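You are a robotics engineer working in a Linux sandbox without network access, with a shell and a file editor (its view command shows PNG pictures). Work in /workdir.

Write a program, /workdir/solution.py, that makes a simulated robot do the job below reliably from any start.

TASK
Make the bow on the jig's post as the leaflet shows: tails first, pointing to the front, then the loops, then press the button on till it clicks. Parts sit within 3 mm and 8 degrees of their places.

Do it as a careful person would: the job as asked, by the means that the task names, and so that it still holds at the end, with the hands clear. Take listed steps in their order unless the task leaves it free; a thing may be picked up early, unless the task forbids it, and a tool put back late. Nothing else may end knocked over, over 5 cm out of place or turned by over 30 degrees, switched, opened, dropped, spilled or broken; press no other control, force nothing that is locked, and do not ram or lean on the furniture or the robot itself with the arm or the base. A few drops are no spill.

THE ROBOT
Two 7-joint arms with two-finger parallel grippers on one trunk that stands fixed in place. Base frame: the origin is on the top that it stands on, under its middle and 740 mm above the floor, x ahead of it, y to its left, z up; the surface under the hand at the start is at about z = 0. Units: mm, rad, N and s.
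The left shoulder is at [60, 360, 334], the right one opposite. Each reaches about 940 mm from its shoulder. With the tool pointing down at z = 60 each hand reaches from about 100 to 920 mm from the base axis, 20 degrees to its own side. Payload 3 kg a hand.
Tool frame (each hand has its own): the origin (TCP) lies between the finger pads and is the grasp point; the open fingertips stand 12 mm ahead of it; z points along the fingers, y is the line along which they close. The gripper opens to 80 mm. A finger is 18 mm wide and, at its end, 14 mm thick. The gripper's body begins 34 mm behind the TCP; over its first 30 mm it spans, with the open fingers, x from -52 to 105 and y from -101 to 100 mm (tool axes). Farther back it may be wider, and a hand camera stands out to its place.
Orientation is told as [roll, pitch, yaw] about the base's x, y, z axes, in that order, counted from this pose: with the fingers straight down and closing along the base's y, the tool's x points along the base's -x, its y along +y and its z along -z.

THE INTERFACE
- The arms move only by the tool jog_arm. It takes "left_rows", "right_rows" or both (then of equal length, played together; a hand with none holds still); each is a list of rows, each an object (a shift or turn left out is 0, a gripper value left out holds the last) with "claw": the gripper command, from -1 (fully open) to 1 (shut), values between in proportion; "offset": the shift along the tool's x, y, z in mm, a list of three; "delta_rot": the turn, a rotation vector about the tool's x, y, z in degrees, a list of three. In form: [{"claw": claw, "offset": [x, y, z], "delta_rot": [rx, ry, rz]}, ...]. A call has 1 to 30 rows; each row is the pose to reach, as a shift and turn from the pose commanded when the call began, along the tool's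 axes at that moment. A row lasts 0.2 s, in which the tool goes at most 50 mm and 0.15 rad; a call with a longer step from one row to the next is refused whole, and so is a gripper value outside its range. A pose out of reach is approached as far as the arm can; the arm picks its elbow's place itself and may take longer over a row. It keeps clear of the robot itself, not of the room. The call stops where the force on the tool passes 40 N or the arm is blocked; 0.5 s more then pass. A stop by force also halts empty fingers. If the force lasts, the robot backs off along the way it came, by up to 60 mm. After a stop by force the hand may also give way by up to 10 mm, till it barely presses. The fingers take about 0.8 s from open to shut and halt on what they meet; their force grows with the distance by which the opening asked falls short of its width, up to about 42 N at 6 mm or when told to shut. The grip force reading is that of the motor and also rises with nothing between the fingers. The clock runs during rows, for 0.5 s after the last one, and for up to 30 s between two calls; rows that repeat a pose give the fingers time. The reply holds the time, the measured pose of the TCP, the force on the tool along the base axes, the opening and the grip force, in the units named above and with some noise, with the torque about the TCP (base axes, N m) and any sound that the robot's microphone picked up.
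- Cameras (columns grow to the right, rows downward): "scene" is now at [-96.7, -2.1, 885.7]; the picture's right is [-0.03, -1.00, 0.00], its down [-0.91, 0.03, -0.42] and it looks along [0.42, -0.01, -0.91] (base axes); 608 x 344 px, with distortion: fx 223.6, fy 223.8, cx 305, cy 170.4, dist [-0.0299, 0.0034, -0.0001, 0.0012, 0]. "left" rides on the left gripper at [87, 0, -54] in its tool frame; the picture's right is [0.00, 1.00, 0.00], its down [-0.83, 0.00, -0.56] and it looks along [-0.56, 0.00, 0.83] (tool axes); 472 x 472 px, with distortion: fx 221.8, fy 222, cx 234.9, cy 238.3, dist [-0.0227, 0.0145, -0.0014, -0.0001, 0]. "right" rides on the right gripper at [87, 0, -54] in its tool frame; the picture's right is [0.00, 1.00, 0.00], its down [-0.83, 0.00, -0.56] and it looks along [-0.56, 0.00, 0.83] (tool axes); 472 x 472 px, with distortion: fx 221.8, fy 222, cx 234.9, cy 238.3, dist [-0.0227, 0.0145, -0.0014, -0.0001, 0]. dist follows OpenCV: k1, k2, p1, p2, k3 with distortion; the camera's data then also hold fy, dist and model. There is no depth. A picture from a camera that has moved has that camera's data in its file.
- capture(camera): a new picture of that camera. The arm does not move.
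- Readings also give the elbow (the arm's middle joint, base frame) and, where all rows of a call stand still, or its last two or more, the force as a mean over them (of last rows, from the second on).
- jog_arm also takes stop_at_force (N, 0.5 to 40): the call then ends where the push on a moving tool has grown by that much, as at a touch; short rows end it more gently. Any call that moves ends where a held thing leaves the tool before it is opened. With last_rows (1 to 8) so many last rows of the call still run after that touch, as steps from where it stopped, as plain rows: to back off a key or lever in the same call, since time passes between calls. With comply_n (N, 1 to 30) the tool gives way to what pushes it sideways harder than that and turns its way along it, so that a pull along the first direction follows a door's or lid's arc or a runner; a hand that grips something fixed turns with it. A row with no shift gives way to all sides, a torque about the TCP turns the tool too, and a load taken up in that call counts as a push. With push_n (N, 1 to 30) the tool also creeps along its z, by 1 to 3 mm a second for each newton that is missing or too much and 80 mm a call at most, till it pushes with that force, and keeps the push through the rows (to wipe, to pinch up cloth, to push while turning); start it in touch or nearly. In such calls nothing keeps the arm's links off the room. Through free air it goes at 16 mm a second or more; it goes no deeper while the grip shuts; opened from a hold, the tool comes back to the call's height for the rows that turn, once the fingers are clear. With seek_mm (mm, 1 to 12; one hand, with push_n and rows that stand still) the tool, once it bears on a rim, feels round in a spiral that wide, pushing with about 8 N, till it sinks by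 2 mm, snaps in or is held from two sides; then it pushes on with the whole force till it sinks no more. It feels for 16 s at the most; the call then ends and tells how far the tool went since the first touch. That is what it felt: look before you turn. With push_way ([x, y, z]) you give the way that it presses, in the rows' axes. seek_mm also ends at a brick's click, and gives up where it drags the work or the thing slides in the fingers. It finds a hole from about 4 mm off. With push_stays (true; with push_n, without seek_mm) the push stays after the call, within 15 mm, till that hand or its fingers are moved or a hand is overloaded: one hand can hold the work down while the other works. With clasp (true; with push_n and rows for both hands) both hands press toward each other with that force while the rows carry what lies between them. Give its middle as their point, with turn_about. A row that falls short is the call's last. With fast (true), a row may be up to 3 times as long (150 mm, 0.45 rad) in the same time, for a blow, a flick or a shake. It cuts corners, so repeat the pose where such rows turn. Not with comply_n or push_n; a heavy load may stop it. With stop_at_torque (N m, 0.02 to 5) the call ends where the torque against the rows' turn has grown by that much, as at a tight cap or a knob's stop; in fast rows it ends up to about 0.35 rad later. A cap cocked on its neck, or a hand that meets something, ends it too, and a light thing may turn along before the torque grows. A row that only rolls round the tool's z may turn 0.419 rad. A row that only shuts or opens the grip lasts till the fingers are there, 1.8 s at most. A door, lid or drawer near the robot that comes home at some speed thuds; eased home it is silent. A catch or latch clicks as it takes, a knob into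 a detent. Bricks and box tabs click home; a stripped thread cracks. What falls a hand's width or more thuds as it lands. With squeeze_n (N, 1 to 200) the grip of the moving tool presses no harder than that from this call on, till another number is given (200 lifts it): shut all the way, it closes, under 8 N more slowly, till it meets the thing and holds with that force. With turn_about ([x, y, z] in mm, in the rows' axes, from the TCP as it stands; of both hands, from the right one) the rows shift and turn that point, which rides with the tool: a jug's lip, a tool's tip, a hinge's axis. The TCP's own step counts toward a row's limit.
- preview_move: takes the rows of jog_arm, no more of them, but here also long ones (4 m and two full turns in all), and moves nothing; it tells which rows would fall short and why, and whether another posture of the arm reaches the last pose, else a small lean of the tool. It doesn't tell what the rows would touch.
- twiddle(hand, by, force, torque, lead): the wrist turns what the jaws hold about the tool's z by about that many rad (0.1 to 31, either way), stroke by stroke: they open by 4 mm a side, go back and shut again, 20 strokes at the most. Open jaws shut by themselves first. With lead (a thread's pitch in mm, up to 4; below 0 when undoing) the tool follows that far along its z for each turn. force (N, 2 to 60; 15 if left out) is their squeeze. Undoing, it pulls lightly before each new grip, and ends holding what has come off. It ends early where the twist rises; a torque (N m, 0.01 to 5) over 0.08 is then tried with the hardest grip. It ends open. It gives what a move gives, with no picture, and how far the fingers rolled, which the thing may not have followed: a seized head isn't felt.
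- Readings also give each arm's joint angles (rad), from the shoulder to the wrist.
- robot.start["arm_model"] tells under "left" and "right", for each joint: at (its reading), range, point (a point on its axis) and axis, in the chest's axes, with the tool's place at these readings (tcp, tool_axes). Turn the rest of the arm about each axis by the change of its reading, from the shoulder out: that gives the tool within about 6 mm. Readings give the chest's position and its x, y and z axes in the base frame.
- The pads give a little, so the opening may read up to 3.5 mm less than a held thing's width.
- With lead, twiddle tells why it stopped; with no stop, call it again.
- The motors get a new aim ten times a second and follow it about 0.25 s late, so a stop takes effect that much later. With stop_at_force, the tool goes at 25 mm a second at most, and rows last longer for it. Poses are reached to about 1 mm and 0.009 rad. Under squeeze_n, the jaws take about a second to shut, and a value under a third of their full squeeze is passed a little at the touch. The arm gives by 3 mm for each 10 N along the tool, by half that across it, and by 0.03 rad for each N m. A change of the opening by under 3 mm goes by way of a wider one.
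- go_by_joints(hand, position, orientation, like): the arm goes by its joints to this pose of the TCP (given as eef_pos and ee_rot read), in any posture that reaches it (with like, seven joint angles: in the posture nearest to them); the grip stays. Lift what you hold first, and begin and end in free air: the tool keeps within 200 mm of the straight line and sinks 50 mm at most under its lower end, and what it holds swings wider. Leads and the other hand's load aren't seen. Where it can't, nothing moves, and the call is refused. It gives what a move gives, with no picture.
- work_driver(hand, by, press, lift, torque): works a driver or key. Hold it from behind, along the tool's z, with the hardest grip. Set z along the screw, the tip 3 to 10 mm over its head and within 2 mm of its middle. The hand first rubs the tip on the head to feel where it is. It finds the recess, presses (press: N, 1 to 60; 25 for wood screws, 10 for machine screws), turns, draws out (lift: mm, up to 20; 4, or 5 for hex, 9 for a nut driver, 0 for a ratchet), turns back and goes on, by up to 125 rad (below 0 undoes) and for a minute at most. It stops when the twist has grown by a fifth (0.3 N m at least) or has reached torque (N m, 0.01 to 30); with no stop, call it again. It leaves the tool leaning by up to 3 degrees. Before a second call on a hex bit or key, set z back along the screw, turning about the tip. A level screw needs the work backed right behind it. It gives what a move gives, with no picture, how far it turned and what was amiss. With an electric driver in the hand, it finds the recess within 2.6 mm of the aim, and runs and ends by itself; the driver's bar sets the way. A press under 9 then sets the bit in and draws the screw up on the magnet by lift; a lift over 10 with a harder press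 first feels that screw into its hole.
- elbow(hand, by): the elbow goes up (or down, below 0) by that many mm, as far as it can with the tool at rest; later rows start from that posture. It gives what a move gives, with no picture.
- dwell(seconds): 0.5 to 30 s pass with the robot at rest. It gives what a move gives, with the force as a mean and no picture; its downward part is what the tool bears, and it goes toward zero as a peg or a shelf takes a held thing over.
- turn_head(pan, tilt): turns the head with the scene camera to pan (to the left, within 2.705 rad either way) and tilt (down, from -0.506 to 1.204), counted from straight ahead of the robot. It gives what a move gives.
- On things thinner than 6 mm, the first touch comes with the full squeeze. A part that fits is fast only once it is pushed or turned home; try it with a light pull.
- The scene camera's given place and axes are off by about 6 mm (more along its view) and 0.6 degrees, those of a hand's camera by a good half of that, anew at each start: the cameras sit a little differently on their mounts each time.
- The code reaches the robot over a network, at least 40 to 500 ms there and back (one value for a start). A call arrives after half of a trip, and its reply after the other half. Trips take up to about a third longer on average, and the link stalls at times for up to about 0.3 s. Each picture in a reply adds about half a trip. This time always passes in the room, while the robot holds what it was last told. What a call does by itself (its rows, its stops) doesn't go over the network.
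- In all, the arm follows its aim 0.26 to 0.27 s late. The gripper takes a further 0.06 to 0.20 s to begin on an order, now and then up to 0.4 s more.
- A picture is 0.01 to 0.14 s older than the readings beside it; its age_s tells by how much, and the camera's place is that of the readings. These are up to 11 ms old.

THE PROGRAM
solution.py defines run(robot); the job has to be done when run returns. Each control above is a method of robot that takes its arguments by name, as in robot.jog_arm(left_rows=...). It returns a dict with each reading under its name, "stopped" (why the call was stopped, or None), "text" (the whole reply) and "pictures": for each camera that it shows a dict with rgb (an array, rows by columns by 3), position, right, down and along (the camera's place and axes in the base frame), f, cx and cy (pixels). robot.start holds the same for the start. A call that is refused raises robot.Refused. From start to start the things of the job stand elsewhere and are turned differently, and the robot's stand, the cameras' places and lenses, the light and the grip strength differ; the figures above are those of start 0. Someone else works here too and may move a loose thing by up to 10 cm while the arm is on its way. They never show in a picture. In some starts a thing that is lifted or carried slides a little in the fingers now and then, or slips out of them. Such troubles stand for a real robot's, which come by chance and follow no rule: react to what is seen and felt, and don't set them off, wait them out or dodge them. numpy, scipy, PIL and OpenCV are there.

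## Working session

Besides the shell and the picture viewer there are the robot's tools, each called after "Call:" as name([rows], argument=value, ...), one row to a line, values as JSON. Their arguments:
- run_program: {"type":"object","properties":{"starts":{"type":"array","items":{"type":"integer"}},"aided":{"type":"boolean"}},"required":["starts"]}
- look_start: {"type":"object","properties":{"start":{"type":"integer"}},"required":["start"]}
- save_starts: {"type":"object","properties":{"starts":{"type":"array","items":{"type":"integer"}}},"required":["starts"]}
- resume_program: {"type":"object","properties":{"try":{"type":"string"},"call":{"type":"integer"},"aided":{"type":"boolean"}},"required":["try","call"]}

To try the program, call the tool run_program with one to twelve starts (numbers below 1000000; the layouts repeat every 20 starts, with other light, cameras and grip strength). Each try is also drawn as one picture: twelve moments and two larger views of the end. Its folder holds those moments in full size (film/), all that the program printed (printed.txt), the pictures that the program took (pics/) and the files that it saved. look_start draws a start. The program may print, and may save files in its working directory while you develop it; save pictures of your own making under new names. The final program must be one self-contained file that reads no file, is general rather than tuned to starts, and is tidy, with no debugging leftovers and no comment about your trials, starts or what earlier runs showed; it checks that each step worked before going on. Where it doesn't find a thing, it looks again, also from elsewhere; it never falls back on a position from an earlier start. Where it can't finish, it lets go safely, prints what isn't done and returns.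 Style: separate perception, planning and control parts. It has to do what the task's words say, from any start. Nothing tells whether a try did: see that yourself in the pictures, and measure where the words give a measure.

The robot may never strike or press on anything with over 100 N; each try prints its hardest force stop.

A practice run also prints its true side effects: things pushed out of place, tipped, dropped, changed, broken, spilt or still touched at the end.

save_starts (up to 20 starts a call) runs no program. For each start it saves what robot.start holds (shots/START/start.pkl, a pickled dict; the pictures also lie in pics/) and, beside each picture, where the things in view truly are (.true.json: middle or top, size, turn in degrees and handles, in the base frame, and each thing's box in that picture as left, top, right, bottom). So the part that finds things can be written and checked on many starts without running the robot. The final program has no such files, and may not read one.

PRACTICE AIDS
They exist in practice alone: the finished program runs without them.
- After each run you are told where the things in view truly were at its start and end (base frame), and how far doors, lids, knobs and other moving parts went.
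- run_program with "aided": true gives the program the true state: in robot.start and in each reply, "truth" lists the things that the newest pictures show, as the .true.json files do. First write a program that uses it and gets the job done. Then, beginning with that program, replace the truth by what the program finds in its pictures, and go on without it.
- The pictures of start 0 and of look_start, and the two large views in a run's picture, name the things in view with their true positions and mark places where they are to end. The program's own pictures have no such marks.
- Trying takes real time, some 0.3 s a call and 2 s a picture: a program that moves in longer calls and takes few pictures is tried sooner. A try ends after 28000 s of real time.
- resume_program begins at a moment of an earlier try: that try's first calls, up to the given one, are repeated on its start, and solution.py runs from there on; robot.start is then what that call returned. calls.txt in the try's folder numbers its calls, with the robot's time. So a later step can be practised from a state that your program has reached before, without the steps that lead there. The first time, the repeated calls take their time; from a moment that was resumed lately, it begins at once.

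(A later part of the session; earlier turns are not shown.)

```bash
cd /workdir; cat dev/src/b_perception.py
```

```text
# ======================================================================================
# Perception
# ======================================================================================

CAMERA_MOUNT = np.array([86.6, 0.0, -53.6])
PAD_OUTLINE = np.array([(10, 1, 9.4), (10, 8.35, 9.4), (10, 8.35, -4.7), (-8.5, 8.35, -4.7), (-8.5, 1, -4.7)])


def climb(score, start, steps, halvings=5):
    """Walk uphill along the parameters, with ever shorter steps; returns the top and its score.

    The score function takes many sets of parameters at once, one to a row.
    """
    steps = np.diag(np.array(steps, float))
    steps = steps[steps.any(1)]
    singles = np.vstack([steps, -steps])
    moves = np.vstack([0 * singles[:1], singles, *(a + b for a, b in itertools.combinations(singles, 2))])
    best = np.array(start, float)
    for scale in 0.5 ** np.arange(halvings):
        for _ in range(15):
            scores = score(best + scale * moves)
            best = best + scale * moves[np.argmax(scores)]
            if scores.max() <= scores[0]:
                break
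    return best, scores.max()


def ramp(values, low, high):
    return np.clip((values - low) / (high - low), 0, 1)


def blurred(image, sigma):
    return cv2.GaussianBlur(image, (0, 0), sigma)


def sample(image, pixels):
    """The image's values at those pixels; zero outside of it."""
    flat = pixels.reshape(-1, 2).astype(np.float32)
    padded = np.vstack([flat, np.zeros((1024 - len(flat) % 1024, 2), np.float32)]).reshape(-1, 1024, 2)
    values = cv2.remap(image, padded, None, cv2.INTER_LINEAR, borderMode=cv2.BORDER_CONSTANT, borderValue=0)
    return values.reshape(-1, *image.shape[2:])[:len(flat)].reshape(*pixels.shape[:-1], *image.shape[2:])


def placed(points, poses):
    """The points as they lie in each pose: x, y, z, a heading and perhaps a pitch and a roll."""
    turns = Rotation.from_euler("ZYX"[:poses.shape[1] - 3], poses[:, 3:], degrees=True).inv().as_matrix()
    return (points.reshape(-1, 3) @ turns + poses[:, None, :3]).reshape(len(poses), *points.shape)


@dataclass
class Camera:
    """What is learnt about a camera: its place on the hand, and how the bare table looks to it."""

    mount: np.ndarray
    wood: np.ndarray = None


class View:
    """A picture with the camera that took it; a hand's camera is placed from the hand's pose."""

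    def __init__(self, picture, camera, tcp=None, tool=None, opening=OPEN):
        self.camera, self.tcp, self.tool, self.opening = camera, tcp, tool, opening
        self.given_position = np.array(picture["position"], float)
        given_axes = np.column_stack([picture[name] for name in ("right", "down", "along")])
        self.axes = Rotation.from_matrix(given_axes).as_matrix()
        self.lens = np.array([[picture["f"], 0, picture["cx"]], [0, picture["fy"], picture["cy"]], [0, 0, 1]])
        rgb = np.asarray(picture["rgb"], np.uint8)
        maps = cv2.initUndistortRectifyMap(self.lens, np.array(picture["dist"], float), None, self.lens,
                                           rgb.shape[1::-1], cv2.CV_32FC1)
        self.rgb = cv2.remap(rgb, *maps, cv2.INTER_CUBIC, borderMode=cv2.BORDER_REPLICATE).astype(np.float32) + 4

    @property
    def position(self):
        return self.given_position if self.tcp is None else self.tcp + self.tool @ self.camera.mount

    def project(self, points):
        matrix = self.lens @ self.axes.T
        x, y, depth = matrix @ points.reshape(-1, 3).T - (matrix @ self.position)[:, None]
        pixels = np.clip(np.array([x, y]) / np.maximum(depth, 1e-3), -30000, 30000)
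        return pixels.T.reshape(*points.shape[:-1], 2)

    def at(self, image, points):
        return sample(image, self.project(points))

    def part_in_front(self, solid):
        """The corners of a convex solid, cut off just in front of the camera."""
        depths = (solid - self.position) @ self.axes[:, 2] - 8
        cuts = [solid[i] + (solid[j] - solid[i]) * depths[i] / (depths[i] - depths[j])
                for i in np.flatnonzero(depths > 0) for j in np.flatnonzero(depths <= 0)]
        return np.array([*solid[depths > 0], *cuts])

    def mask(self, solids, margin=0):
        """The pixels covered by these convex solids, each given by its corners."""
        canvas = np.zeros(self.rgb.shape[:2], np.float32)
        for solid in map(self.part_in_front, solids):
            if len(solid):
                hull = cv2.convexHull(np.round(16 * self.project(solid)).astype(np.int32))
                cv2.fillConvexPoly(canvas, hull, 1.0, cv2.LINE_8, 4)
        return cv2.dilate(canvas, np.ones((2 * margin + 1, 2 * margin + 1)))

    @cached_property
    def open_sight(self):
        """1 where the camera's own hand is not in the way."""
        blocks = [] if self.tcp is None else [block for block in hand_blocks(self.opening) if block[2][1] > -43]
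        return 1 - self.mask([grid(*block) @ self.tool.T + self.tcp for block in blocks], margin=2)

    @cached_property
    def brightness(self):
        return np.log(self.rgb.mean(2))

    @cached_property
    def chroma(self):
        """Rosiness and paleness: logarithms of colour ratios, much the same in light and in shade."""
        red, green, blue = np.log(blurred(self.rgb, 0.7)).transpose(2, 0, 1)
        return np.dstack([red - green + 0.45 * (blue - green), blue - green])

    @cached_property
    def inks(self):
        """How much of each pixel is red, green, white and tan; the bare table is none of them."""
        rosy, pale = (self.chroma - self.camera.wood).transpose(2, 0, 1)
        red = ramp(rosy, 0.12, 0.7)
        green = (1 - red) * np.maximum(ramp(-pale, 0.08, 0.22), ramp(-rosy, 0.05, 0.2))
        white = (1 - red - green) * ramp(pale, 0.08, 0.16)
        tan = (1 - red - green - white) * ramp(rosy, 0.02, 0.05)
        return np.dstack([red, green, white, tan]).astype(np.float32)


def edge_contrast(view, image, edges, gap):
    """Rise of the image across the edges, from their right to their left as the camera sees them."""
    pixels = view.project(edges)
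    along = np.gradient(pixels, axis=-2)
    across = gap * along[..., ::-1] * (1, -1) / (np.linalg.norm(along, axis=-1, keepdims=True) + 1e-9)
    return sample(image, pixels + across) - sample(image, pixels - across)


def edges_between(corners, count=8, trim=0.15):
    """Points along each side of the open polygon, short of its corners."""
    corners, shares = np.asarray(corners, float), np.linspace(trim, 1 - trim, count)[:, None]
    return corners[..., :-1, None, :] + shares * np.diff(corners, axis=-2)[..., None, :]


def find_mount(views):
    """Where the camera truly sits on its hand, from the outlines of the dark finger pads."""
    def contrast(shifts, images, gap):
        total = 0
        for view, image in zip(views, images):
            pad = edges_between(PAD_OUTLINE + (0, view.opening / 2, 0))
            pads = np.vstack([pad, (pad * (1, -1, 1))[:, ::-1]]) - (shifts @ camera_axes.T)[:, None, None]
            rises = edge_contrast(view, image, pads @ view.tool.T + view.tcp, gap)
            total = total + np.tanh(rises / 1.5).mean((1, 2))
        return total

    camera_axes = views[0].tool.T @ views[0].axes
    soft, sharp = ([blurred(view.brightness, sigma) for view in views] for sigma in (1.5, 0.8))
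    shifts = grid(span(-11, 11, 1), span(-11, 11, 1), span(-22, 22, 2))
    shift = shifts[np.argmax(contrast(shifts, soft, 2.2))]
    shift, _ = climb(lambda shifts: contrast(shifts, sharp, 1.2), shift, (0.4, 0.4, 0.8))
    return views[0].camera.mount + camera_axes @ shift


def find_wood(view):
    """The chroma of the bare table: the commonest of the yellowish colours in the picture."""
    colours = view.chroma[(view.open_sight > 0) & (view.chroma[..., 1] < -0.15)]
    wood = np.median(colours, axis=0)
    for _ in range(3):
        nearest = np.argsort(np.linalg.norm((colours - wood) * (3, 1), axis=1))
        wood = np.median(colours[nearest[:len(colours) // 2]], axis=0)
    return wood


def rectangle_edges(front, back, half_width, z, count):
    """Points round a level rectangle, anticlockwise as seen from above."""
    return edges_between([(front, half_width, z), (front, -half_width, z), (back, -half_width, z),
                          (back, half_width, z), (front, half_width, z)], count, 0.08)


def seen_contrast(view, image, edges, gap):
    return edge_contrast(view, image, edges, gap) * (view.at(view.open_sight, edges) > 0.99)


def find_board(views):
    """The dark board on the bright table, roughly; None unless it also shows its green plate."""
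    edges = rectangle_edges(Board.FRONT, Board.BACK, Board.HALF_WIDTH, Board.HEIGHT / 2, 8)
    gaps = [12 * view.lens[0, 0] / view.position[2] for view in views]
    images = [-blurred(view.brightness, gap / 2) for view, gap in zip(views, gaps)]

    def contrast(poses):
        rises = np.max([seen_contrast(view, image, placed(edges, poses), gap)
                        for view, image, gap in zip(views, images, gaps)], axis=0)
        sides = np.tanh(rises / 0.4).mean(2)
        return (sides.mean(1) + sides.min(1)) / 2

    poses = grid(span(150, 750, 12), span(-600, 600, 12), [0], [-12, 0, 12])
    pose, score = climb(contrast, poses[np.argmax(contrast(poses))], (4, 4, 0, 2), 3)
    board = Board(pose[:3], pose[3])
    plate, beside = (board.to_world(grid(span(-30, 10, 5), ys, [Board.HEIGHT])) for ys in ([-8, 0, 8], [-60, 60]))
    greener = max(np.median(view.at(view.chroma[..., 0], beside)) - np.median(view.at(view.chroma[..., 0], plate))
                  for view in views)
    return board if score > 0.4 and greener > 0.15 else None


def fit_board(views, board, leeway):
    """The board's exact place, from the outline of the green plate round the post; or None."""
    edges = rectangle_edges(-35, 35, 15, Board.HEIGHT + 0.5, 12)

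    def contrast(poses, gap):
        return sum(seen_contrast(view, blurred(view.inks[..., GREEN], gap / 2), placed(edges, poses), gap).mean((1, 2))
                   for view in views) / len(views)

    poses = (*board.centre, board.heading) + grid(span(-leeway, leeway, 2), span(-leeway, leeway, 2), [0], [0])
    pose, score = climb(lambda poses: contrast(poses, 2), poses[np.argmax(contrast(poses, 3))], (1, 1, 0, 1), 4)
    return Board(pose[:3], pose[3]) if score > 0.25 else None


def fit_post(views, board):
    """The post's axis, from its two flanks in close views from different sides; or None."""
    heights = np.r_[span(50, POST_SHOULDER - 2, 2), span(POST_SHOULDER + 3, POST_TOP - 5, 2)]
    radii = np.where(heights < POST_SHOULDER, POST_RADIUS, POST_RADIUS - 1)[:, None]
    axis = grid([0], [0], heights)
    images = [blurred(view.brightness, 0.8) for view in views]

    def contrast(poses):
        total = 0
        for view, image in zip(views, images):
            right = radii * unit(np.cross(board.centre - view.position, (0, 0, 1)))
            flanks = placed(np.array([axis + right, (axis - right)[::-1]]), poses)
            total = total + np.tanh(seen_contrast(view, image, flanks, 1.5) / 0.3).mean((1, 2))
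        return total / len(views)

    poses = (*board.centre, 0) + grid(span(-4, 4, 0.5), span(-4, 4, 0.5), [0], [0])
    pose, score = climb(contrast, poses[np.argmax(contrast(poses))], (0.3, 0.3, 0, 0), 3)
    return pose[:3] if score > 0.5 else None


def find_leaflet(views, board):
    """The white leaflet behind the board, from the lower part of its outline; or None."""
    corner, side = np.array([0, Leaflet.HALF_WIDTH, 0]), 70 * np.array([1 / Leaflet.RISE, 0, 1])
    edges = edges_between([corner + side, corner, (0, 0, 0), -corner, -corner + side], 14, 0.05)

    def contrast(poses, gap):
        rises = [seen_contrast(view, blurred(view.inks[..., WHITE], gap / 2), placed(edges, poses), gap)
                 for view in views]
        return np.max(rises, axis=0).mean(2) @ (0.15, 0.35, 0.35, 0.15)

    poses = (*board.centre, board.heading) + grid(span(90, 330, 8), span(-300, 300, 12), [0], span(-20, 20, 4))
    pose, score = climb(lambda poses: contrast(poses, 3), poses[np.argmax(contrast(poses, 7))], (4, 6, 0, 1.5), 4)
    return Leaflet(pose[:3], pose[3]) if score > 0.45 else None


def find_wall(views, board, leaflet):
    """The wall, from where the table's wood ends; if that isn't seen, it is taken to be right behind the leaflet."""
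    nearest = ((leaflet.solids()[0] - board.centre) @ about_z(board.heading))[:, 0].max()
    feet = board.to_world(grid(nearest + span(-20, 200, 3), [0], [0]))
    edges = feet[:, None] + grid([0], span(700, -700, 20), [0]) @ about_z(board.heading).T
    rises = [seen_contrast(view, blurred(view.chroma[..., 1], 1.5), edges, 3) for view in views]
    scores = np.tanh(np.sum(rises, axis=0) / 0.15).mean(1)
    return Wall(feet[np.argmax(scores) if scores.max() > 0.1 else 0], board.heading)


@dataclass(frozen=True, eq=False)
class Pattern:
    """Points spread in no order over a part's face, each with its ink and standing for that area."""

    points: np.ndarray
    inks: np.ndarray
    area: float

    def only(self, chosen):
        return Pattern(self.points[chosen], self.inks[chosen], self.area)

    def thinned(self, count):
        return Pattern(self.points[:count], self.inks[:count], self.area * max(1, len(self.inks) / count))


def button_pattern():
    """A red ball on a red stem, with a ring round it that is not red."""
    ball = ball_points(500)
    stem = [about_z(turn) @ (10.5, 0, z) for turn in range(0, 360, 8) for z in (0.5, 3)]
    ring = [about_z(turn) @ (21, 0, 17) for turn in range(0, 360, 2)]
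    return Pattern(np.vstack([ball, stem, ring]), np.repeat([RED, BARE], [len(ball) + len(stem), len(ring)]), 1.0)


def ribbon_pattern(kind, step=1.5):
    """The print on the bands' upper faces, and the top of the hub round its eyelet."""
    along, aside = grid(np.arange(HUB_RADIUS + 1, kind.reach - 3, step), np.arange(-24.75, 25, step)).T
    share = aside / kind.band_half_width(along)
    inside = (np.abs(share) < 1) & (along < kind.reach - kind.notch * (1 - np.abs(share)))
    face = np.column_stack([along, aside, kind.band_face(along)])[inside]
    face_inks = kind.printed(along, share * kind.half_width)[inside]
    hub = grid(np.arange(-9.75, 10, step), np.arange(-9.75, 10, step), [HUB_HEIGHT])
    hub = hub[np.abs(flat_distance(hub, (0, 0)) - 9) < 1.5]
    return Pattern(np.vstack([*(face @ about_z(band).T for band in kind.bands), hub]),
                   np.r_[np.tile(face_inks, len(kind.bands)), np.full(len(hub), kind.hub_ink)], step ** 2)


@lru_cache(maxsize=None)
def pattern_of(kind):
    pattern = ribbon_pattern(kind) if kind.bands else button_pattern()
    return pattern.only(np.random.default_rng(0).permutation(len(pattern.inks)))


class Evidence:
    """What a view says for or against each ink at each pixel, with known things left out."""

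    CHANCE = 0.35       # a pattern explains nothing where less than this share of it matches

    def __init__(self, view, board=None):
        self.view, self.sight = view, view.open_sight.copy()
        self.gains = np.dstack([view.inks - self.CHANCE, -view.inks[..., RED]])
        if board is not None:
            # The board's own colour passes for tan or white.
            on_board = view.mask(board.solids(), margin=2)[..., None] > 0
            vivid = view.inks[..., [RED, GREEN]].sum(2, keepdims=True)
            self.gains[..., [WHITE, TAN]] = np.where(on_board, -self.CHANCE * vivid, self.gains[..., [WHITE, TAN]])

    def leave_out(self, *things):
        self.sight *= 1 - self.view.mask([solid for thing in things for solid in thing.solids()], margin=2)
        return self

    def facing(self, part):
        """The points of the part's pattern that its own ribbon does not hide from the camera."""
        pattern, distances, plain = pattern_of(part.kind), span(5, 65, 6), Part(part.kind, np.zeros(3), 0.0)
        rays = (self.view.position - part.base) @ part.axes - pattern.points
        rays /= np.linalg.norm(rays, axis=1, keepdims=True)
        steps = pattern.points[:, None] + distances[:, None] * rays[:, None]
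        return pattern.only((steps[..., 2] - plain.bands_top(steps, 0, Kind.band_face) > 0.12 * distances).all(1))

    def scorer(self, pattern, blur):
        """A function that tells how much area the pattern explains in each pose; blur is in mm."""
        sigma = max(0.4, blur * self.view.lens[0, 0] / self.view.position[2])
        sets = [(blurred(self.gains[..., ink] * self.sight, sigma), pattern.points[pattern.inks == ink])
                for ink in np.unique(pattern.inks)]
        return lambda poses: pattern.area * sum((self.view.at(image, placed(points, poses)).sum(1)
                                                 for image, points in sets), np.zeros(len(poses)))


def pose_row(part):
    return np.r_[part.base, part.heading, part.tilt]


def part_at(kind, row):
    return Part(kind, row[:3], row[3], tuple(row[4:]))


def fit_part(evidences, part, free=(1, 1, 0, 1, 0, 0), swing=0):
    """Change the free ones of the part's pose till it best explains the views; returns it and the area.

    All headings within the swing are tried first.
    """
    steps = np.multiply(free, [1, 1, 1] + 3 * [bool(part.kind.bands)])
    patterns = [evidence.facing(part) for evidence in evidences]
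    poses = pose_row(part) + grid([0], [0], [0], span(-swing, swing, 2), [0], [0])
    for blur, count in ((2.5, 400), (0.6, 1600)):
        scorers = [evidence.scorer(pattern.thinned(count), blur) for evidence, pattern in zip(evidences, patterns)]

        def explained(poses):
            return sum(scorer(poses) for scorer in scorers)

        pose, area = climb(explained, poses[np.argmax(explained(poses))], steps * blur, 3)
        poses = pose[None]
    return part_at(part.kind, pose), area


def likeness(evidences, part):
    """How the part's pattern correlates with what the views show there, and the share of it that is seen."""
    shown, printed = [], []
    for evidence in evidences:
        pattern = evidence.facing(part)
        pattern = pattern.only(evidence.view.at(evidence.sight, part.to_world(pattern.points)) > 0.99)
        shown.append(evidence.view.at(evidence.view.inks, part.to_world(pattern.points))[:, [RED, GREEN]])
        printed.append(pattern.inks[:, None] == (RED, GREEN))
    share = max(map(len, shown)) / len(pattern_of(part.kind).inks)
    if share < 0.02:
        return 0.0, 0.0
    shown, printed = ((np.vstack(inks) - np.vstack(inks).mean(0)).ravel() for inks in (shown, printed))
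    return shown @ printed / (np.linalg.norm(shown) * np.linalg.norm(printed) + 1), share


def is_shown(evidences, part, least_share):
    correlation, share = likeness(evidences, part)
    return correlation > part.kind.least_likeness and share > least_share


def hub_places(evidence, kind, places):
    """Those of the places where that kind's hub could lie: its ink is there, and red or green is near."""
    view, inks = evidence.view, np.maximum(evidence.gains, 0) * evidence.sight[..., None]
    pixel, tops = view.lens[0, 0] / view.position[2], places + (0, 0, HUB_HEIGHT)
    own = inks[..., kind.hub_ink] + inks[..., GREEN] * (kind.hub_ink == TAN)
    vivid = inks[..., RED] + inks[..., GREEN]
    return places[(view.at(blurred(own, 4 * pixel), tops) > 0.12) & (view.at(blurred(vivid, 8 * pixel), tops) > 0.03)]


def rough_poses(evidences, kind, places, count, roll=0.0):
    """A few different poses, with the hub at one of the places, in which the part explains most."""
    scorers = [evidence.scorer(pattern_of(kind).thinned(100), 4) for evidence in evidences]
    for evidence in evidences:
        places = hub_places(evidence, kind, places)
    if len(places):
        batches = [np.hstack([places, np.tile((heading, 0, roll), (len(places), 1))])
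                   for heading in (np.arange(0, kind.period, 9) if kind.bands else [0])]
        poses = np.vstack(batches)
        areas = np.concatenate([sum(scorer(batch) for scorer in scorers) for batch in batches])
        for _ in range(count):
            pose = poses[np.argmax(areas)]
            areas[(flat_distance(poses, pose) < 12) & (np.abs(wrap(poses[:, 3] - pose[3], kind.period)) < 20)] = -np.inf
            yield part_at(kind, pose)


def search_table(evidences, kind, board):
    """The place on the table where the part explains most, or None; and how much that is."""
    places = board.to_world(grid(span(-430, 400, 5), span(-720, 720, 5), [0]))
    places = places[board.top(places, 0) < 0]
    fits = [fit_part(evidences, part) for evidence in evidences for part in rough_poses([evidence], kind, places, 3)]
    return max(fits, key=lambda fit: fit[1], default=(None, 0.0))


def find_parts(views, world, wanted):
    """The wanted parts that lie flat on the table in these views, and other loose ones that are well seen.

    Each is looked for where it was, then everywhere; a pixel goes to the part that explains most.
    """
    evidences = [Evidence(view, world.board).leave_out(world.leaflet, *world.stacked.values()) for view in views]
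    found, missing = {}, [kind for kind in wanted if kind not in world.loose]

    def explain(part):
        for evidence in evidences:
            evidence.leave_out(part)

    def take(part):
        if part is not None and is_shown(evidences, part, 0.25 if part.kind in wanted else 0.6):
            found[part.kind] = part
            explain(part)
        return part is not None and part.kind in found

    for known in [world.loose[kind] for kind in RECIPE if kind in world.loose]:
        if known.kind not in wanted and (likeness(evidences, known)[1] < 0.6 or not known.on_table):
            explain(known)
        elif not known.on_table or not take(fit_part(evidences, known)[0]):
            missing.append(known.kind)
    for part, area in sorted((search_table(evidences, kind, world.board) for kind in missing), key=lambda fit: -fit[1]):
        if part is not None and fit_part(evidences, part)[1] < 0.9 * area:
            part, _ = search_table(evidences, part.kind, world.board)
        take(part)
    return found


def outline_match(views, button):
    """How much redder the views are inside the button's outline than just round it; 1 at the most."""
    match = 0
    for view in views:
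        inside = view.mask(button.solids())
        for sign, area in ((1, inside), (-1, cv2.dilate(inside, np.ones((7, 7))) - inside)):
            match += sign * cv2.mean(view.inks, (area * view.open_sight).astype(np.uint8))[RED]
    return match / len(views)


def fit_button(views, button, free):
    """Change the free ones of the ball's x, y and z, the heading and the pitch till the outline fits best."""
    def matches(rows):
        return np.array([outline_match(views, button_at(row[:3], *row[3:])) for row in rows])

    start = (*button.to_world(BALL_CENTRE), button.heading, button.tilt[0])
    row, _ = climb(matches, start, np.multiply(free, (2, 2, 2, 12, 12)), 3)
    return button_at(row[:3], *row[3:])


def find_button(views, guesses):
    """The button near one of the guesses, whether it stands or has fallen over; or None."""
    def best_of(buttons):
        fits = [fit_button(views, button, (1, 1, 1, 0, 0)) for button in buttons]
        return max(fits, key=lambda button: outline_match(views, button))

    upright = best_of(guesses)
    lying = best_of(button_at(upright.to_world(BALL_CENTRE), heading, LYING_PITCH) for heading in range(0, 360, 45))
    lying = fit_button(views, lying, (1, 1, 1, 1, 1))
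    centre, pitch = lying.to_world(BALL_CENTRE), lying.tilt[0]
    if pitch < 30 or outline_match(views, lying) < outline_match(views, upright) + 0.02:
        button = fit_button(views, upright.levelled(), (1, 1, 0, 0, 0)) if upright.base[2] < 5 else upright
    elif centre[2] < BALL_RADIUS + 5:
        button = fit_button(views, button_at(at_height(centre, BALL_RADIUS), lying.heading, LYING_PITCH), (1, 1, 0, 1, 0))
    else:
        button = lying
    return button if outline_match(views, button) > 0.5 else None


def find_resting(views, world, kind, place):
    """The part however it has come to rest near that place, from views of it from two sides; or None."""
    evidences = [Evidence(view, world.board).leave_out(world.leaflet) for view in views]
    places = place + grid(span(-240, 240, 5), span(-240, 240, 5), span(0, 72, 12))
    things = [world.board, *world.others(kind)]
    ceiling = np.max([thing.top(places, kind.reach / 2) for thing in things], axis=0)
    places = places[(places[:, 2] <= np.maximum(ceiling + 6, 0)) & (places[:, 2] > world.board.top(places, 0) - 8)]
    guesses = [*rough_poses(evidences, kind, places, 8),
               *(part for roll in (-45, 45) if kind.is_loops for part in rough_poses(evidences, kind, places, 4, roll))]
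    if guesses and kind is BUTTON:
        return find_button(views, guesses)
    fits = [fit_part(evidences, part, (1, 1, 1, 1, 1, 1))[0] for part in guesses]
    part = max((part for part in fits if is_shown(evidences, part, 0.5)),
               key=lambda part: likeness(evidences, part)[0], default=None)
    if part is not None and part.base[2] < 4 and math.hypot(*part.tilt) < 4:
        return fit_part(evidences, part.levelled())[0]
    return part


def measure_part(view, part, free, swing=0, covers=(), leeway=7):
    """The pose of a part that should be about there, under those covers; None if the view doesn't show it."""
    evidences = [Evidence(view).leave_out(*covers)]
    seen, _ = fit_part(evidences, part, free, swing)
    return seen if np.linalg.norm(seen.base - part.base) < leeway and is_shown(evidences, seen, 0.2) else None
```

```bash
cd /workdir; cat dev/src/c_plan.py
```

```text
# ======================================================================================
# Planning
# ======================================================================================

HOVER = 55.0            # height above a grasp from which the hand looks and goes down
POST_GAP = 9.0          # gap between the post's top and a part held over it
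TRAVEL_FLOOR = 52.0     # whatever travels stays above any part that lies on the table
BASE_GUARD = 106.0      # the robot keeps its hands this far from the arms' base axes
UPPER_ARM, FOREARM, WRIST_OFFSET, FOREARM_KINK = 326.6, 392.8, 88.0, 0.2117
FOREARM_BALLS = np.vstack([grid([-76, -25, 25, 76], [0]), grid([-62, 62], [70, 140]), grid([-30, 30], [210])])
BALL = np.array([unit(way) for way in grid(*[(-1, 0, 1)] * 3) if way.any() and way[2] < 1])
EASY_COST, HARD_COST = 45.0, 75.0
HAND_ROLLS = (27, 15, 5)    # the hand follows a part's roll so far; the shutting pads right the rest
ROBOT_COLUMNS = [Column(SHOULDERS["left"], 80, 2000), Column(SHOULDERS["right"], 80, 2000),
                 Column(np.zeros(3), 60, 2000)]


@dataclass(frozen=True)
class Margin:
    """How far a hand keeps from other things; below zero it may touch, as it feels its way down."""

    beside: float
    above: float
    ground: float       # above the table and the board


ROOMY, TIGHT = Margin(7, 3, 1), Margin(3, -1, -2)


@dataclass(frozen=True)
class Grasp:
    """A way to hold a part: on its hub, or across one of its bands to shift it.

    A grasp of no width is the shut fingers set beside the hub, to slide the part along.
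    """

    twist: float            # the hand's yaw less the part's heading
    lean: float
    anchor: tuple           # the point between the fingertips, in the part's frame
    width: float
    cost: float
    aside: float = 0.0      # how far the anchor is off the middle between the open fingers

    @property
    def on_hub(self):
        return self.anchor[:2] == (0, 0)

    @property
    def opening(self):
        return self.width + 14 if self.width else 0.0

    @property
    def release(self):
        return self.width + 7

    def pose(self, side, part):
        """The hand's pose when it holds the part so; the pads' lowest edge is at the anchor."""
        offset = 6 * float(np.clip(self.lean / 30, -1, 1))
        rise = (9 - abs(offset)) * math.sin(math.radians(abs(self.lean)))
        fingertips = np.array([-offset, self.aside, 12])
        local = Pose.putting(fingertips, np.add(self.anchor, (0, 0, rise)), self.twist, self.lean)
        if any(part.tilt):
            return wound(side, Pose.from_axes(part.to_world(local.tcp), part.axes @ local.axes))
        return wound(side, Pose(part.to_world(local.tcp), part.heading + self.twist, self.lean))


@dataclass(frozen=True, eq=False)
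class Hold:
    """A part in the hand, as it lay when the hand was in that pose."""

    side: str
    pose: Pose
    part: Part

    @property
    def load(self):
        return self.pose.to_tool(self.part.underside())

    def carried_to(self, pose):
        """The part when the hand is in that pose, and holds it upright."""
        axes = pose.axes @ self.pose.axes.T @ self.part.axes
        return Part(self.part.kind, pose.to_world(self.pose.to_tool(self.part.base)), heading_of(axes[:, 0]))

    def centred(self):
        """The same hold, with the hub midway between the pads."""
        base = self.pose.to_world(self.pose.to_tool(self.part.base) * (1, 0, 1))
        return replace(self, part=replace(self.part, base=base))

    def pose_for(self, goal):
        turn = goal.axes @ self.part.axes.T
        tcp = goal.base + turn @ (self.pose.tcp - self.part.base)
        return wound(self.side, Pose.from_axes(tcp, turn @ self.pose.axes))


@dataclass(frozen=True, eq=False)
class Plan:
    """Take the part with this hand and grasp, and bring it to the goal."""

    side: str
    grasp: Grasp
    part: Part
    goal: Part
    onto_post: bool
    cost: float

    @property
    def grip(self):
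        return self.grasp.pose(self.side, self.part)

    @property
    def descent(self):
        """The height from which the part comes straight down to its goal."""
        return POST_TOP + POST_GAP - self.goal.base[2] if self.onto_post else HOVER

    def repeats(self, other):
        return ((self.side, self.grasp, self.onto_post) == (other.side, other.grasp, other.onto_post)
                and self.part.is_near(other.part) and abs(wrap(self.grip.yaw - other.grip.yaw)) < 10)

    def updated(self, part):
        """The same plan for the part as it was seen anew; any heading will do for a round one."""
        return replace(self, part=part if part.kind.bands else replace(part, heading=self.part.heading))


def hub_grasps(kind):
    """The grasps fit for threading. Leaning lets the palm pass the post and shows the eyelet."""
    if kind is BUTTON:
        return [Grasp(twist, lean, (0, 0, 11), 24, 0.3 * abs(lean - 15))
                for twist in (0, 180) for lean in (-15, 0, 15, 30)]
    best_lean = 40 if kind is TAILS else 25
    return [Grasp(flip + turn, lean, (0, 0, 2), 22, 0.5 * abs(turn) + 0.5 * abs(lean - best_lean))
            for flip in (0, 180) for turn in (0, 10, -10, 20, -20, 30, -30, 45, -45)
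            for lean in (-12, 0, 10, 18, 25, 30, 35, 40, 45)]


def band_grasps(kind):
    """Grasps across a band, for a part whose hub is out of reach."""
    anchor, width = (0.74 * kind.reach, 0, 2), 2 * kind.half_width
    return [Grasp(band + flip, lean, tuple(about_z(band) @ anchor), width, 45 + 0.2 * lean)
            for band, flip, lean in itertools.product(kind.bands, (0, 180), (0, 25, 35, 45))]


def cramped_grasps(kind):
    """Grasps for a part in a tight place: high on its hub, or with one finger close by it."""
    return [replace(grasp, anchor=(0, 0, grasp.anchor[2] + lift), aside=aside, cost=grasp.cost + lift + abs(aside))
            for grasp, lift, aside in itertools.product(hub_grasps(kind), (0, 5), (0, -5, 5))
            if grasp.lean in (0, 18, 30) and (lift or aside)]


class Posture:
    """How an arm stands when its hand is in that pose and its elbow is up."""

    def __init__(self, side, pose):
        tool, arm = pose.axes, pose.wrist - SHOULDERS[side]
        self.fingers, self.forearm = tool[:, 2], unit(at_height(arm, 0))
        for _ in range(3):
            self.offset = unit(self.forearm - (self.forearm @ self.fingers) * self.fingers)
            joint = arm - WRIST_OFFSET * self.offset
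            self.stretch, outwards = math.hypot(*joint), unit(at_height(joint, 0))
            cosine = (FOREARM ** 2 + self.stretch ** 2 - UPPER_ARM ** 2) / (2 * FOREARM * self.stretch)
            pitch = math.asin(joint[2] / self.stretch) - math.acos(min(1.0, cosine)) - FOREARM_KINK
            self.forearm = at_height(outwards * math.cos(pitch), math.sin(pitch))
        below = at_height(outwards * math.sin(pitch), -math.cos(pitch))
        self.joint = SHOULDERS[side] + joint
        self.bend = math.degrees(math.atan2(self.fingers @ below, self.fingers @ self.forearm))
        rough = pose.yaw - heading_of(arm)
        exact = -heading_of((-self.offset @ tool[:, 0], self.offset @ tool[:, 1]))
        self.turn = rough + wrap(exact - rough) + 45 * SIDES[side]

    @property
    def awkwardness(self):
        """Grows as the arm nears the end of a joint's range."""
        stretch, turn = self.stretch, abs(self.turn)
        return (0.3 * max(0, stretch - 610) + 0.5 * max(0, 255 - stretch) + 1.0 * max(0, 225 - stretch)
                + 1.2 * max(0, 15 - self.bend) + 0.03 * turn + 0.8 * max(0, turn - 130))

    @property
    def points(self):
        """Points on the wrist's housing and the forearm, which may bulge to either side."""
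        sideways = np.cross(self.fingers, self.offset)
        centres = self.joint + FOREARM_BALLS @ np.array([sideways, -self.forearm])
        return (centres[:, None] + 56 * BALL).reshape(-1, 3)


def wound(side, pose):
    """The same pose, with the yaw that the wrist reaches without passing its stop."""
    turn = Posture(side, pose).turn
    return replace(pose, yaw=pose.yaw + wrap(turn) - turn)


def base_distance(points):
    return min(flat_distance(points, shoulder).min() for shoulder in SHOULDERS.values())


def strain(side, pose):
    """How hard the pose is for that arm; infinite where it is out of reach."""
    posture = Posture(side, pose)
    if not 170 < posture.stretch < 712 or posture.bend < -25 or abs(posture.turn) > 168:
        return math.inf
    gap = base_distance(pose.to_world(hand_points(OPEN, 30))) - BASE_GUARD
    return posture.awkwardness + 0.8 * max(0, 15 - gap) if gap > 0 else math.inf


def lift_needed(points, obstacles, floor):
    """How far the points must rise to be clear; obstacles are (top function, margin, headroom)."""
    top = np.full(points.shape[:-1], floor)
    for top_of, margin, headroom in obstacles:
        top = np.maximum(top, top_of(points, margin) + headroom)
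    return (top - points[..., 2]).max(-1)


def arm_fits(world, side, pose):
    """Whether the wrist and the hand's body keep well clear of all that is tall."""
    hand = hand_points(OPEN, 18)
    points = np.vstack([Posture(side, pose).points, pose.to_world(hand[hand[:, 2] < -100])])
    obstacles = [(thing.top, 14, 8) for thing in world.tall_things]
    return lift_needed(points, obstacles, 45.0) <= 0


def hand_fits(world, side, grasp, part, margin):
    """Whether the open hand can come down round a part that lies loose, that far from other things."""
    pose = grasp.pose(side, part)
    obstacles = [(thing.top, margin.beside, margin.above) for thing in (*world.fixtures, *world.others(part.kind))]
    obstacles += [(world.board.top, margin.beside - 2, margin.ground), (part.bands_top, 0.5, 0.5)]
    return arm_fits(world, side, pose) and all(
        lift_needed(pose.to_world(hand_points(opening, 6)), obstacles, margin.ground) <= 0
        for opening in ((grasp.opening, grasp.width) if grasp.on_hub else (grasp.opening,)))


def drop_onto_seat(world, side, grasp, goal):
    """How far above its seat the hand has to let the part go; what it touches below turns easily."""
    pose = grasp.pose(side, goal)
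    if not arm_fits(world, side, pose):
        return math.inf
    gap = 2.5 if goal.kind.is_loops else 0.0
    obstacles = [(world.post.top, 2.5, 2), (world.leaflet.top, ROOMY.beside, ROOMY.above)]
    obstacles += [(other.top, 0.5, gap) for other in world.stacked.values() if other.kind is not goal.kind]
    return max(gap, lift_needed(pose.to_world(hand_points(grasp.release, 6)), obstacles, 0.0))


def ways_to_pick(world, part, grasps):
    """Each (cost, side, grasp, part) with which a hand can take the part from where it lies."""
    turned = ([part.rolled_back(limit) for limit in {min(abs(part.tilt[1]), limit) for limit in HAND_ROLLS}]
              if part.kind.bands else [replace(part, heading=heading) for heading in range(0, 180, 15)])
    for side, lying, grasp in itertools.product(SIDES, turned, grasps):
        crossing = max(0.0, (world.post.centre[1] - part.base[1]) * SIDES[side])
        grip = grasp.pose(side, lying)
        cost = (grasp.cost + max(strain(side, grip), strain(side, grip.shifted(z=HOVER)))
                + 0.1 * crossing + 2 * abs(lying.tilt[1] - part.tilt[1]))
        if cost < math.inf:
            yield cost, side, grasp, lying


class Planner:
    """Finds the plans for one kind of part, best first, and unlike those that have failed."""

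    def __init__(self, world, kind, failed=()):
        self.world, self.kind, self.failed = world, kind, failed
        self.seatings = {}

    def ways_to_seat(self, side, grasp):
        """Each (cost, goal) with which a part held in that grasp can be put on the post."""
        if (side, grasp) not in self.seatings:
            kind, ways = self.kind, []
            usable = kind is not TAILS or abs(grasp.twist) < 90
            longest_drop = 13.0 if kind.is_loops else 2.0
            for turn in ((0,) if kind is TAILS else (0, 180)) if usable else ():
                goal = self.world.seated(kind, turn)
                cost = strain(side, grasp.pose(side, goal))
                drop = drop_onto_seat(self.world, side, grasp, goal) if cost < math.inf else math.inf
                if drop <= longest_drop:
                    ways.append((cost + 1.5 * drop, self.world.seated(kind, turn, drop)))
            self.seatings[side, grasp] = ways
        return self.seatings[side, grasp]

    def direct_plans(self, part, margin, dearest=math.inf):
        plans = []
        for cost, side, grasp, lying in ways_to_pick(self.world, part, hub_grasps(self.kind)):
            for extra, goal in self.ways_to_seat(side, grasp):
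                swing = abs(grasp.pose(side, goal).yaw - grasp.pose(side, lying).yaw)
                plans.append(Plan(side, grasp, lying, goal, True, cost + extra + 0.04 * swing))
        for plan in sorted(plans, key=lambda plan: plan.cost):
            if plan.cost <= dearest and hand_fits(self.world, plan.side, plan.grasp, plan.part, margin):
                yield plan

    def is_free(self, spot, gap):
        """Whether the part could lie there: on the table among the other things, touching none."""
        world, others = self.world, self.world.others(self.kind)
        landmarks = [world.loose[self.kind].base, *world.first_places, *SHOULDERS.values(),
                     *world.leaflet.to_world(grid([0], [-Leaflet.HALF_WIDTH, Leaflet.HALF_WIDTH], [0]))]
        table = cv2.convexHull(np.float32(landmarks)[:, :2].copy())
        if cv2.pointPolygonTest(table, (spot.base[0], spot.base[1]), True) < -50:
            return False
        obstacles = [(thing.top, gap, 0) for thing in (*world.fixtures, world.board, *ROBOT_COLUMNS, *others)]
        return lift_needed(spot.underside(), obstacles, 0.0) <= 0

    def is_handy(self, spot):
        """Whether the part is easy to take from there to the post."""
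        return (all(flat_distance(spot.base, plan.part.base) > 35 for plan in self.failed if plan.onto_post)
                and any(self.direct_plans(spot, ROOMY, EASY_COST)))

    def free_spots(self, part):
        """Places near the part where it could be put down, the nearest first."""
        shifts = grid(span(-240, 240, 40), span(-240, 240, 40), np.arange(-180, 180, 30) if self.kind.bands else [0])
        for x, y, turn in sorted(shifts, key=lambda shift: math.hypot(*shift[:2]) + 0.4 * abs(shift[2])):
            spot = Part(self.kind, at_height(part.base + (x, y, 0), 0.0), part.heading + turn)
            if base_distance(spot.base) > 220 and self.is_free(spot, 18):
                yield spot

    def shifting_plans(self, part, margin, grasps):
        """Plans that put the part down where it is easy to take for the post."""
        ways = sorted(ways_to_pick(self.world, part, grasps), key=lambda way: way[0])
        picks = list(itertools.islice((way for way in ways if hand_fits(self.world, *way[1:], margin)), 40))
        for spot in filter(self.is_handy, itertools.islice(self.free_spots(part), 150 if picks else 0)):
            plans = [Plan(side, grasp, lying, goal, False, cost + strain(side, grasp.pose(side, goal)))
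                     for cost, side, grasp, lying in picks
                     for goal in [replace(spot, heading=spot.heading + lying.heading - part.heading)]]
            plans = (plan for plan in sorted(plans, key=lambda plan: plan.cost) if plan.cost < HARD_COST + 30
                     and hand_fits(self.world, plan.side, plan.grasp, plan.goal, ROOMY))
            yield from itertools.islice(plans, 2)

    def sliding_plans(self, part, margin):
        """Plans that slide a part out of a corner, with the shut fingers behind its hub."""
        for distance in (40, 60, 80) if self.kind.bands else ():
            plans = []
            for way, flip, lean, side in itertools.product(range(0, 360, 15), (0, 180), (15, 30), SIDES):
                x, y, _ = about_z(way) @ (-HUB_RADIUS - 13, 0, 0)
                grasp = Grasp(way + flip, -lean if flip else lean, (x, y, 6), 0, 0)
                goal = replace(part, base=part.to_world(about_z(way) @ (distance, 0, 0)))
                cost = sum(strain(side, grasp.pose(side, place)) for place in (part, goal))
                plans.append(Plan(side, grasp, part, goal, False, cost + 20 * abs(math.cos(math.radians(way)))))
            for plan in sorted((plan for plan in plans if plan.cost < math.inf), key=lambda plan: plan.cost):
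                places = [replace(part, base=base) for base in np.linspace(part.base, plan.goal.base, 5)]
                if (all(self.is_free(place, margin.beside) for place in places[2:])
                        and all(hand_fits(self.world, plan.side, plan.grasp, place, margin) for place in places)
                        and self.is_handy(plan.goal)):
                    yield plan

    def plans(self, part):
        """Straight to the post if that is easy, else by way of a better place; never straight if it lies askew."""
        for margin in (ROOMY, TIGHT) if part.on_table else (TIGHT,):
            grasps = (hub_grasps, band_grasps) if margin is ROOMY else (hub_grasps, cramped_grasps, band_grasps)
            sorts = [*(self.shifting_plans(part, margin, grasps_of(self.kind)) for grasps_of in grasps),
                     self.sliding_plans(part.levelled(), margin)]
            if part.on_table:
                sorts = [self.direct_plans(part, margin, HARD_COST), *sorts, self.direct_plans(part, margin)]
            for plans in sorts:
                yield from (plan for plan in itertools.islice(plans, 12) if not any(map(plan.repeats, self.failed)))


class Router:
    """Finds paths from start to goal, up and over whatever is in the way."""

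    SHARES = np.linspace(0, 1, 21)
    DETOURS = [np.zeros(3)] + [about_z(way) @ (size, 0, 0) for size in (60, 140) for way in range(0, 360, 45)]
    TURNING_PHASES = ((0, 1), (0, 0.6), (0.4, 1), (0.3, 0.7))

    def __init__(self, world, side, start, goal, load=None):
        self.side, self.start, self.goal, self.load = side, start, goal, load
        self.hand = hand_points(OPEN, 18)
        self.obstacles = [(thing.top, 14, 12) for thing in (world.post, *world.stacked.values()) if thing]
        self.obstacles += [(world.leaflet.top, 24, 15)] if world.leaflet else []
        self.guard = min(BASE_GUARD + 10, *(base_distance(pose.to_world(self.hand)) for pose in (start, goal)))
        self.wall = world.wall

    def passes_wall(self, path):
        """Whether the hand and its load stay off the wall, or no nearer to it than at the ends."""
        if self.wall is None:
            return True
        body = self.hand if self.load is None else np.vstack([self.hand, self.load])
        gaps = [self.wall.distance(pose.to_world(body)).min() for pose in (self.start, *path)]
        return min(gaps) > min(10, gaps[0], gaps[-1]) - 5

    def paths(self):
        """The paths, best first; each is worked out only when its least possible cost comes up."""
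        ends = [Posture(self.side, pose).awkwardness for pose in (self.start, self.goal)]
        least = max(self.start.tcp[2], self.goal.tcp[2]) + max(ends)
        straight = self.start.tcp[:2] + self.SHARES[:, None] * (self.goal.tcp - self.start.tcp)[:2]
        queue = []
        for detour, phase, upright in itertools.product(self.DETOURS, self.TURNING_PHASES, (False, True)):
            way = straight + np.sin(np.pi * self.SHARES)[:, None] * detour[:2]
            cost = (0.25 * np.linalg.norm(np.diff(way, axis=0), axis=1).sum() + 10 * (1 - phase[1] + phase[0])
                    + upright * (5 if self.load is None else 40))
            heapq.heappush(queue, (cost + least, len(queue), (way, phase, upright), None))
        while queue:
            cost, rank, shape, path = heapq.heappop(queue)
            if path is None:
                extra, path = self.lay_out(*shape)
                heapq.heappush(queue, (cost - least + extra, rank, shape, path))
            elif self.passes_wall(path):
                yield path

    def choices(self):
        """A few good paths that differ from each other."""
        return itertools.islice(self.paths(), 0, 15, 3)

    def lay_out(self, way, phase, upright):
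        """The poses along that way over the table, and what their height and posture cost."""
        turned = np.interp(self.SHARES, phase, (0, 1))
        leaning = np.interp(self.SHARES, (0, 0.25, 0.75, 1), (1, not upright, not upright, 1))
        poses = [Pose(at_height(place, 0), pose.yaw, pose.lean * share, pose.roll) for place, share, pose
                 in zip(way, leaning, (self.start.towards(self.goal, share) for share in turned))]
        points = np.array([pose.to_world(self.hand) for pose in poses])
        cost = 20 * max(0, self.guard - 1 - base_distance(points))
        need = lift_needed(points, self.obstacles, TRAVEL_FLOOR)
        if self.load is not None:
            points = np.array([pose.to_world(self.load) for pose in poses])
            cost += 20 * max(0, *(column.radius + 15 - flat_distance(points, column.centre).min()
                                  for column in ROBOT_COLUMNS))
            need = np.maximum(need, lift_needed(points, self.obstacles, TRAVEL_FLOOR))
        height = max(self.start.tcp[2], self.goal.tcp[2])
        points = np.array([Posture(self.side, pose.shifted(z=height)).points - (0, 0, height) for pose in poses])
        need = np.maximum(need, lift_needed(points, self.obstacles, TRAVEL_FLOOR))
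        need = np.max([need, np.r_[need[1:], 0], np.r_[0, need[:-1]]], axis=0)
        need[0], need[-1] = max(need[0], self.start.tcp[2]), max(need[-1], self.goal.tcp[2])
        heights = np.minimum(np.maximum.accumulate(need), np.maximum.accumulate(need[::-1])[::-1])
        heights = np.max(heights - 400 * np.abs(self.SHARES - self.SHARES[:, None]), axis=1)
        path = [pose.shifted(z=z) for pose, z in zip(poses, heights)] + [self.goal]
        cost += heights.max() + max(Posture(self.side, pose).awkwardness for pose in (self.start, *path[1::2]))
        return cost, path


def errands(world, plan):
    """Ways to carry out a plan from the pose over the part, for asking whether the arm can."""
    hover, end = plan.grip.shifted(z=HOVER), plan.grasp.pose(plan.side, plan.goal)
    load = Hold(plan.side, plan.grip, plan.part).load
    for carry in Router(world, plan.side, hover, end.shifted(z=plan.descent), load).choices():
        yield [hover, plan.grip, hover, *carry, end]


def turning_grasps(world, part):
    """Each (side, grasp) with which a hand can turn a part that is on the post, the best first."""
    ends, ways = (part, replace(part, heading=part.heading + world.turn_needed(part))), []
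    for side, grasp in itertools.product(SIDES, hub_grasps(part.kind)):
        cost = grasp.cost + max(strain(side, grasp.pose(side, end)) for end in ends)
        if cost < math.inf and (part.kind is not TAILS or abs(grasp.twist) < 90):
            short = max(drop_onto_seat(world, side, replace(grasp, width=grasp.width + 7), end) for end in ends)
            if short < 7.5:
                ways.append((cost + 4 * short, side, replace(grasp, anchor=(0, 0, grasp.anchor[2] + short))))
    return [way[1:] for way in sorted(ways, key=lambda way: way[0])]


def lookout(side, place, height, yaw=0.0, lean=24.0):
    """A pose from which the hand's camera looks nearly straight down on that place."""
    return wound(side, Pose(at_height(place, height) + about_z(yaw) @ (0.17 * height, 0, 0), yaw, lean))


def lookouts(world, place, height):
    """Each (side, pose) from which a hand can look down on that place, the easiest first."""
    ways = []
    for side, yaw, lean in itertools.product(SIDES, range(-150, 181, 30), (24, 10)):
        pose, crossing = lookout(side, place, height, yaw, lean), max(0, -place[1] * SIDES[side])
        cost = strain(side, pose) + 0.1 * abs(yaw) + 0.4 * (24 - lean) + 0.1 * crossing
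        if cost < math.inf and is_clear(world, side, pose):
            ways.append((cost, side, pose))
    return [way[1:] for way in sorted(ways, key=lambda way: way[0])]


def is_clear(world, side, pose):
    hand, obstacles = pose.to_world(hand_points(OPEN, 18)), [(thing.top, 20, 15) for thing in world.tall_things]
    return arm_fits(world, side, pose) and lift_needed(hand, obstacles, TRAVEL_FLOOR) <= 0


def post_lookouts(world, side):
    """Two poses, a quarter turn apart, with the post's tip close before the hand's camera."""
    place = at_height(world.post.centre, POST_TOP + 35)
    pairs = [[wound(side, Pose(place, yaw + turn, 10.0)) for turn in (-45, 45)] for yaw in range(-90, 91, 15)]
    return min(pairs, key=lambda pair: sum(strain(side, pose) + 1000 * (not arm_fits(world, side, pose))
                                           for pose in pair))


def parking(world, side, busy_y):
    """A pose out of the way of the other arm, which works at that y and on its own side of it."""
    sign, shoulder, middle = SIDES[side], SHOULDERS[side], world.board.centre[1]
    sideways = np.clip(sign * (np.clip(busy_y, middle - 300, middle + 300) - shoulder[1]) + 400, -80, 310)
    heading = sign * math.degrees(math.asin(sideways / 380))
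    return Pose(at_height(shoulder + about_z(heading) @ (380, 0, 0), 340.0), heading, 0.0)
```

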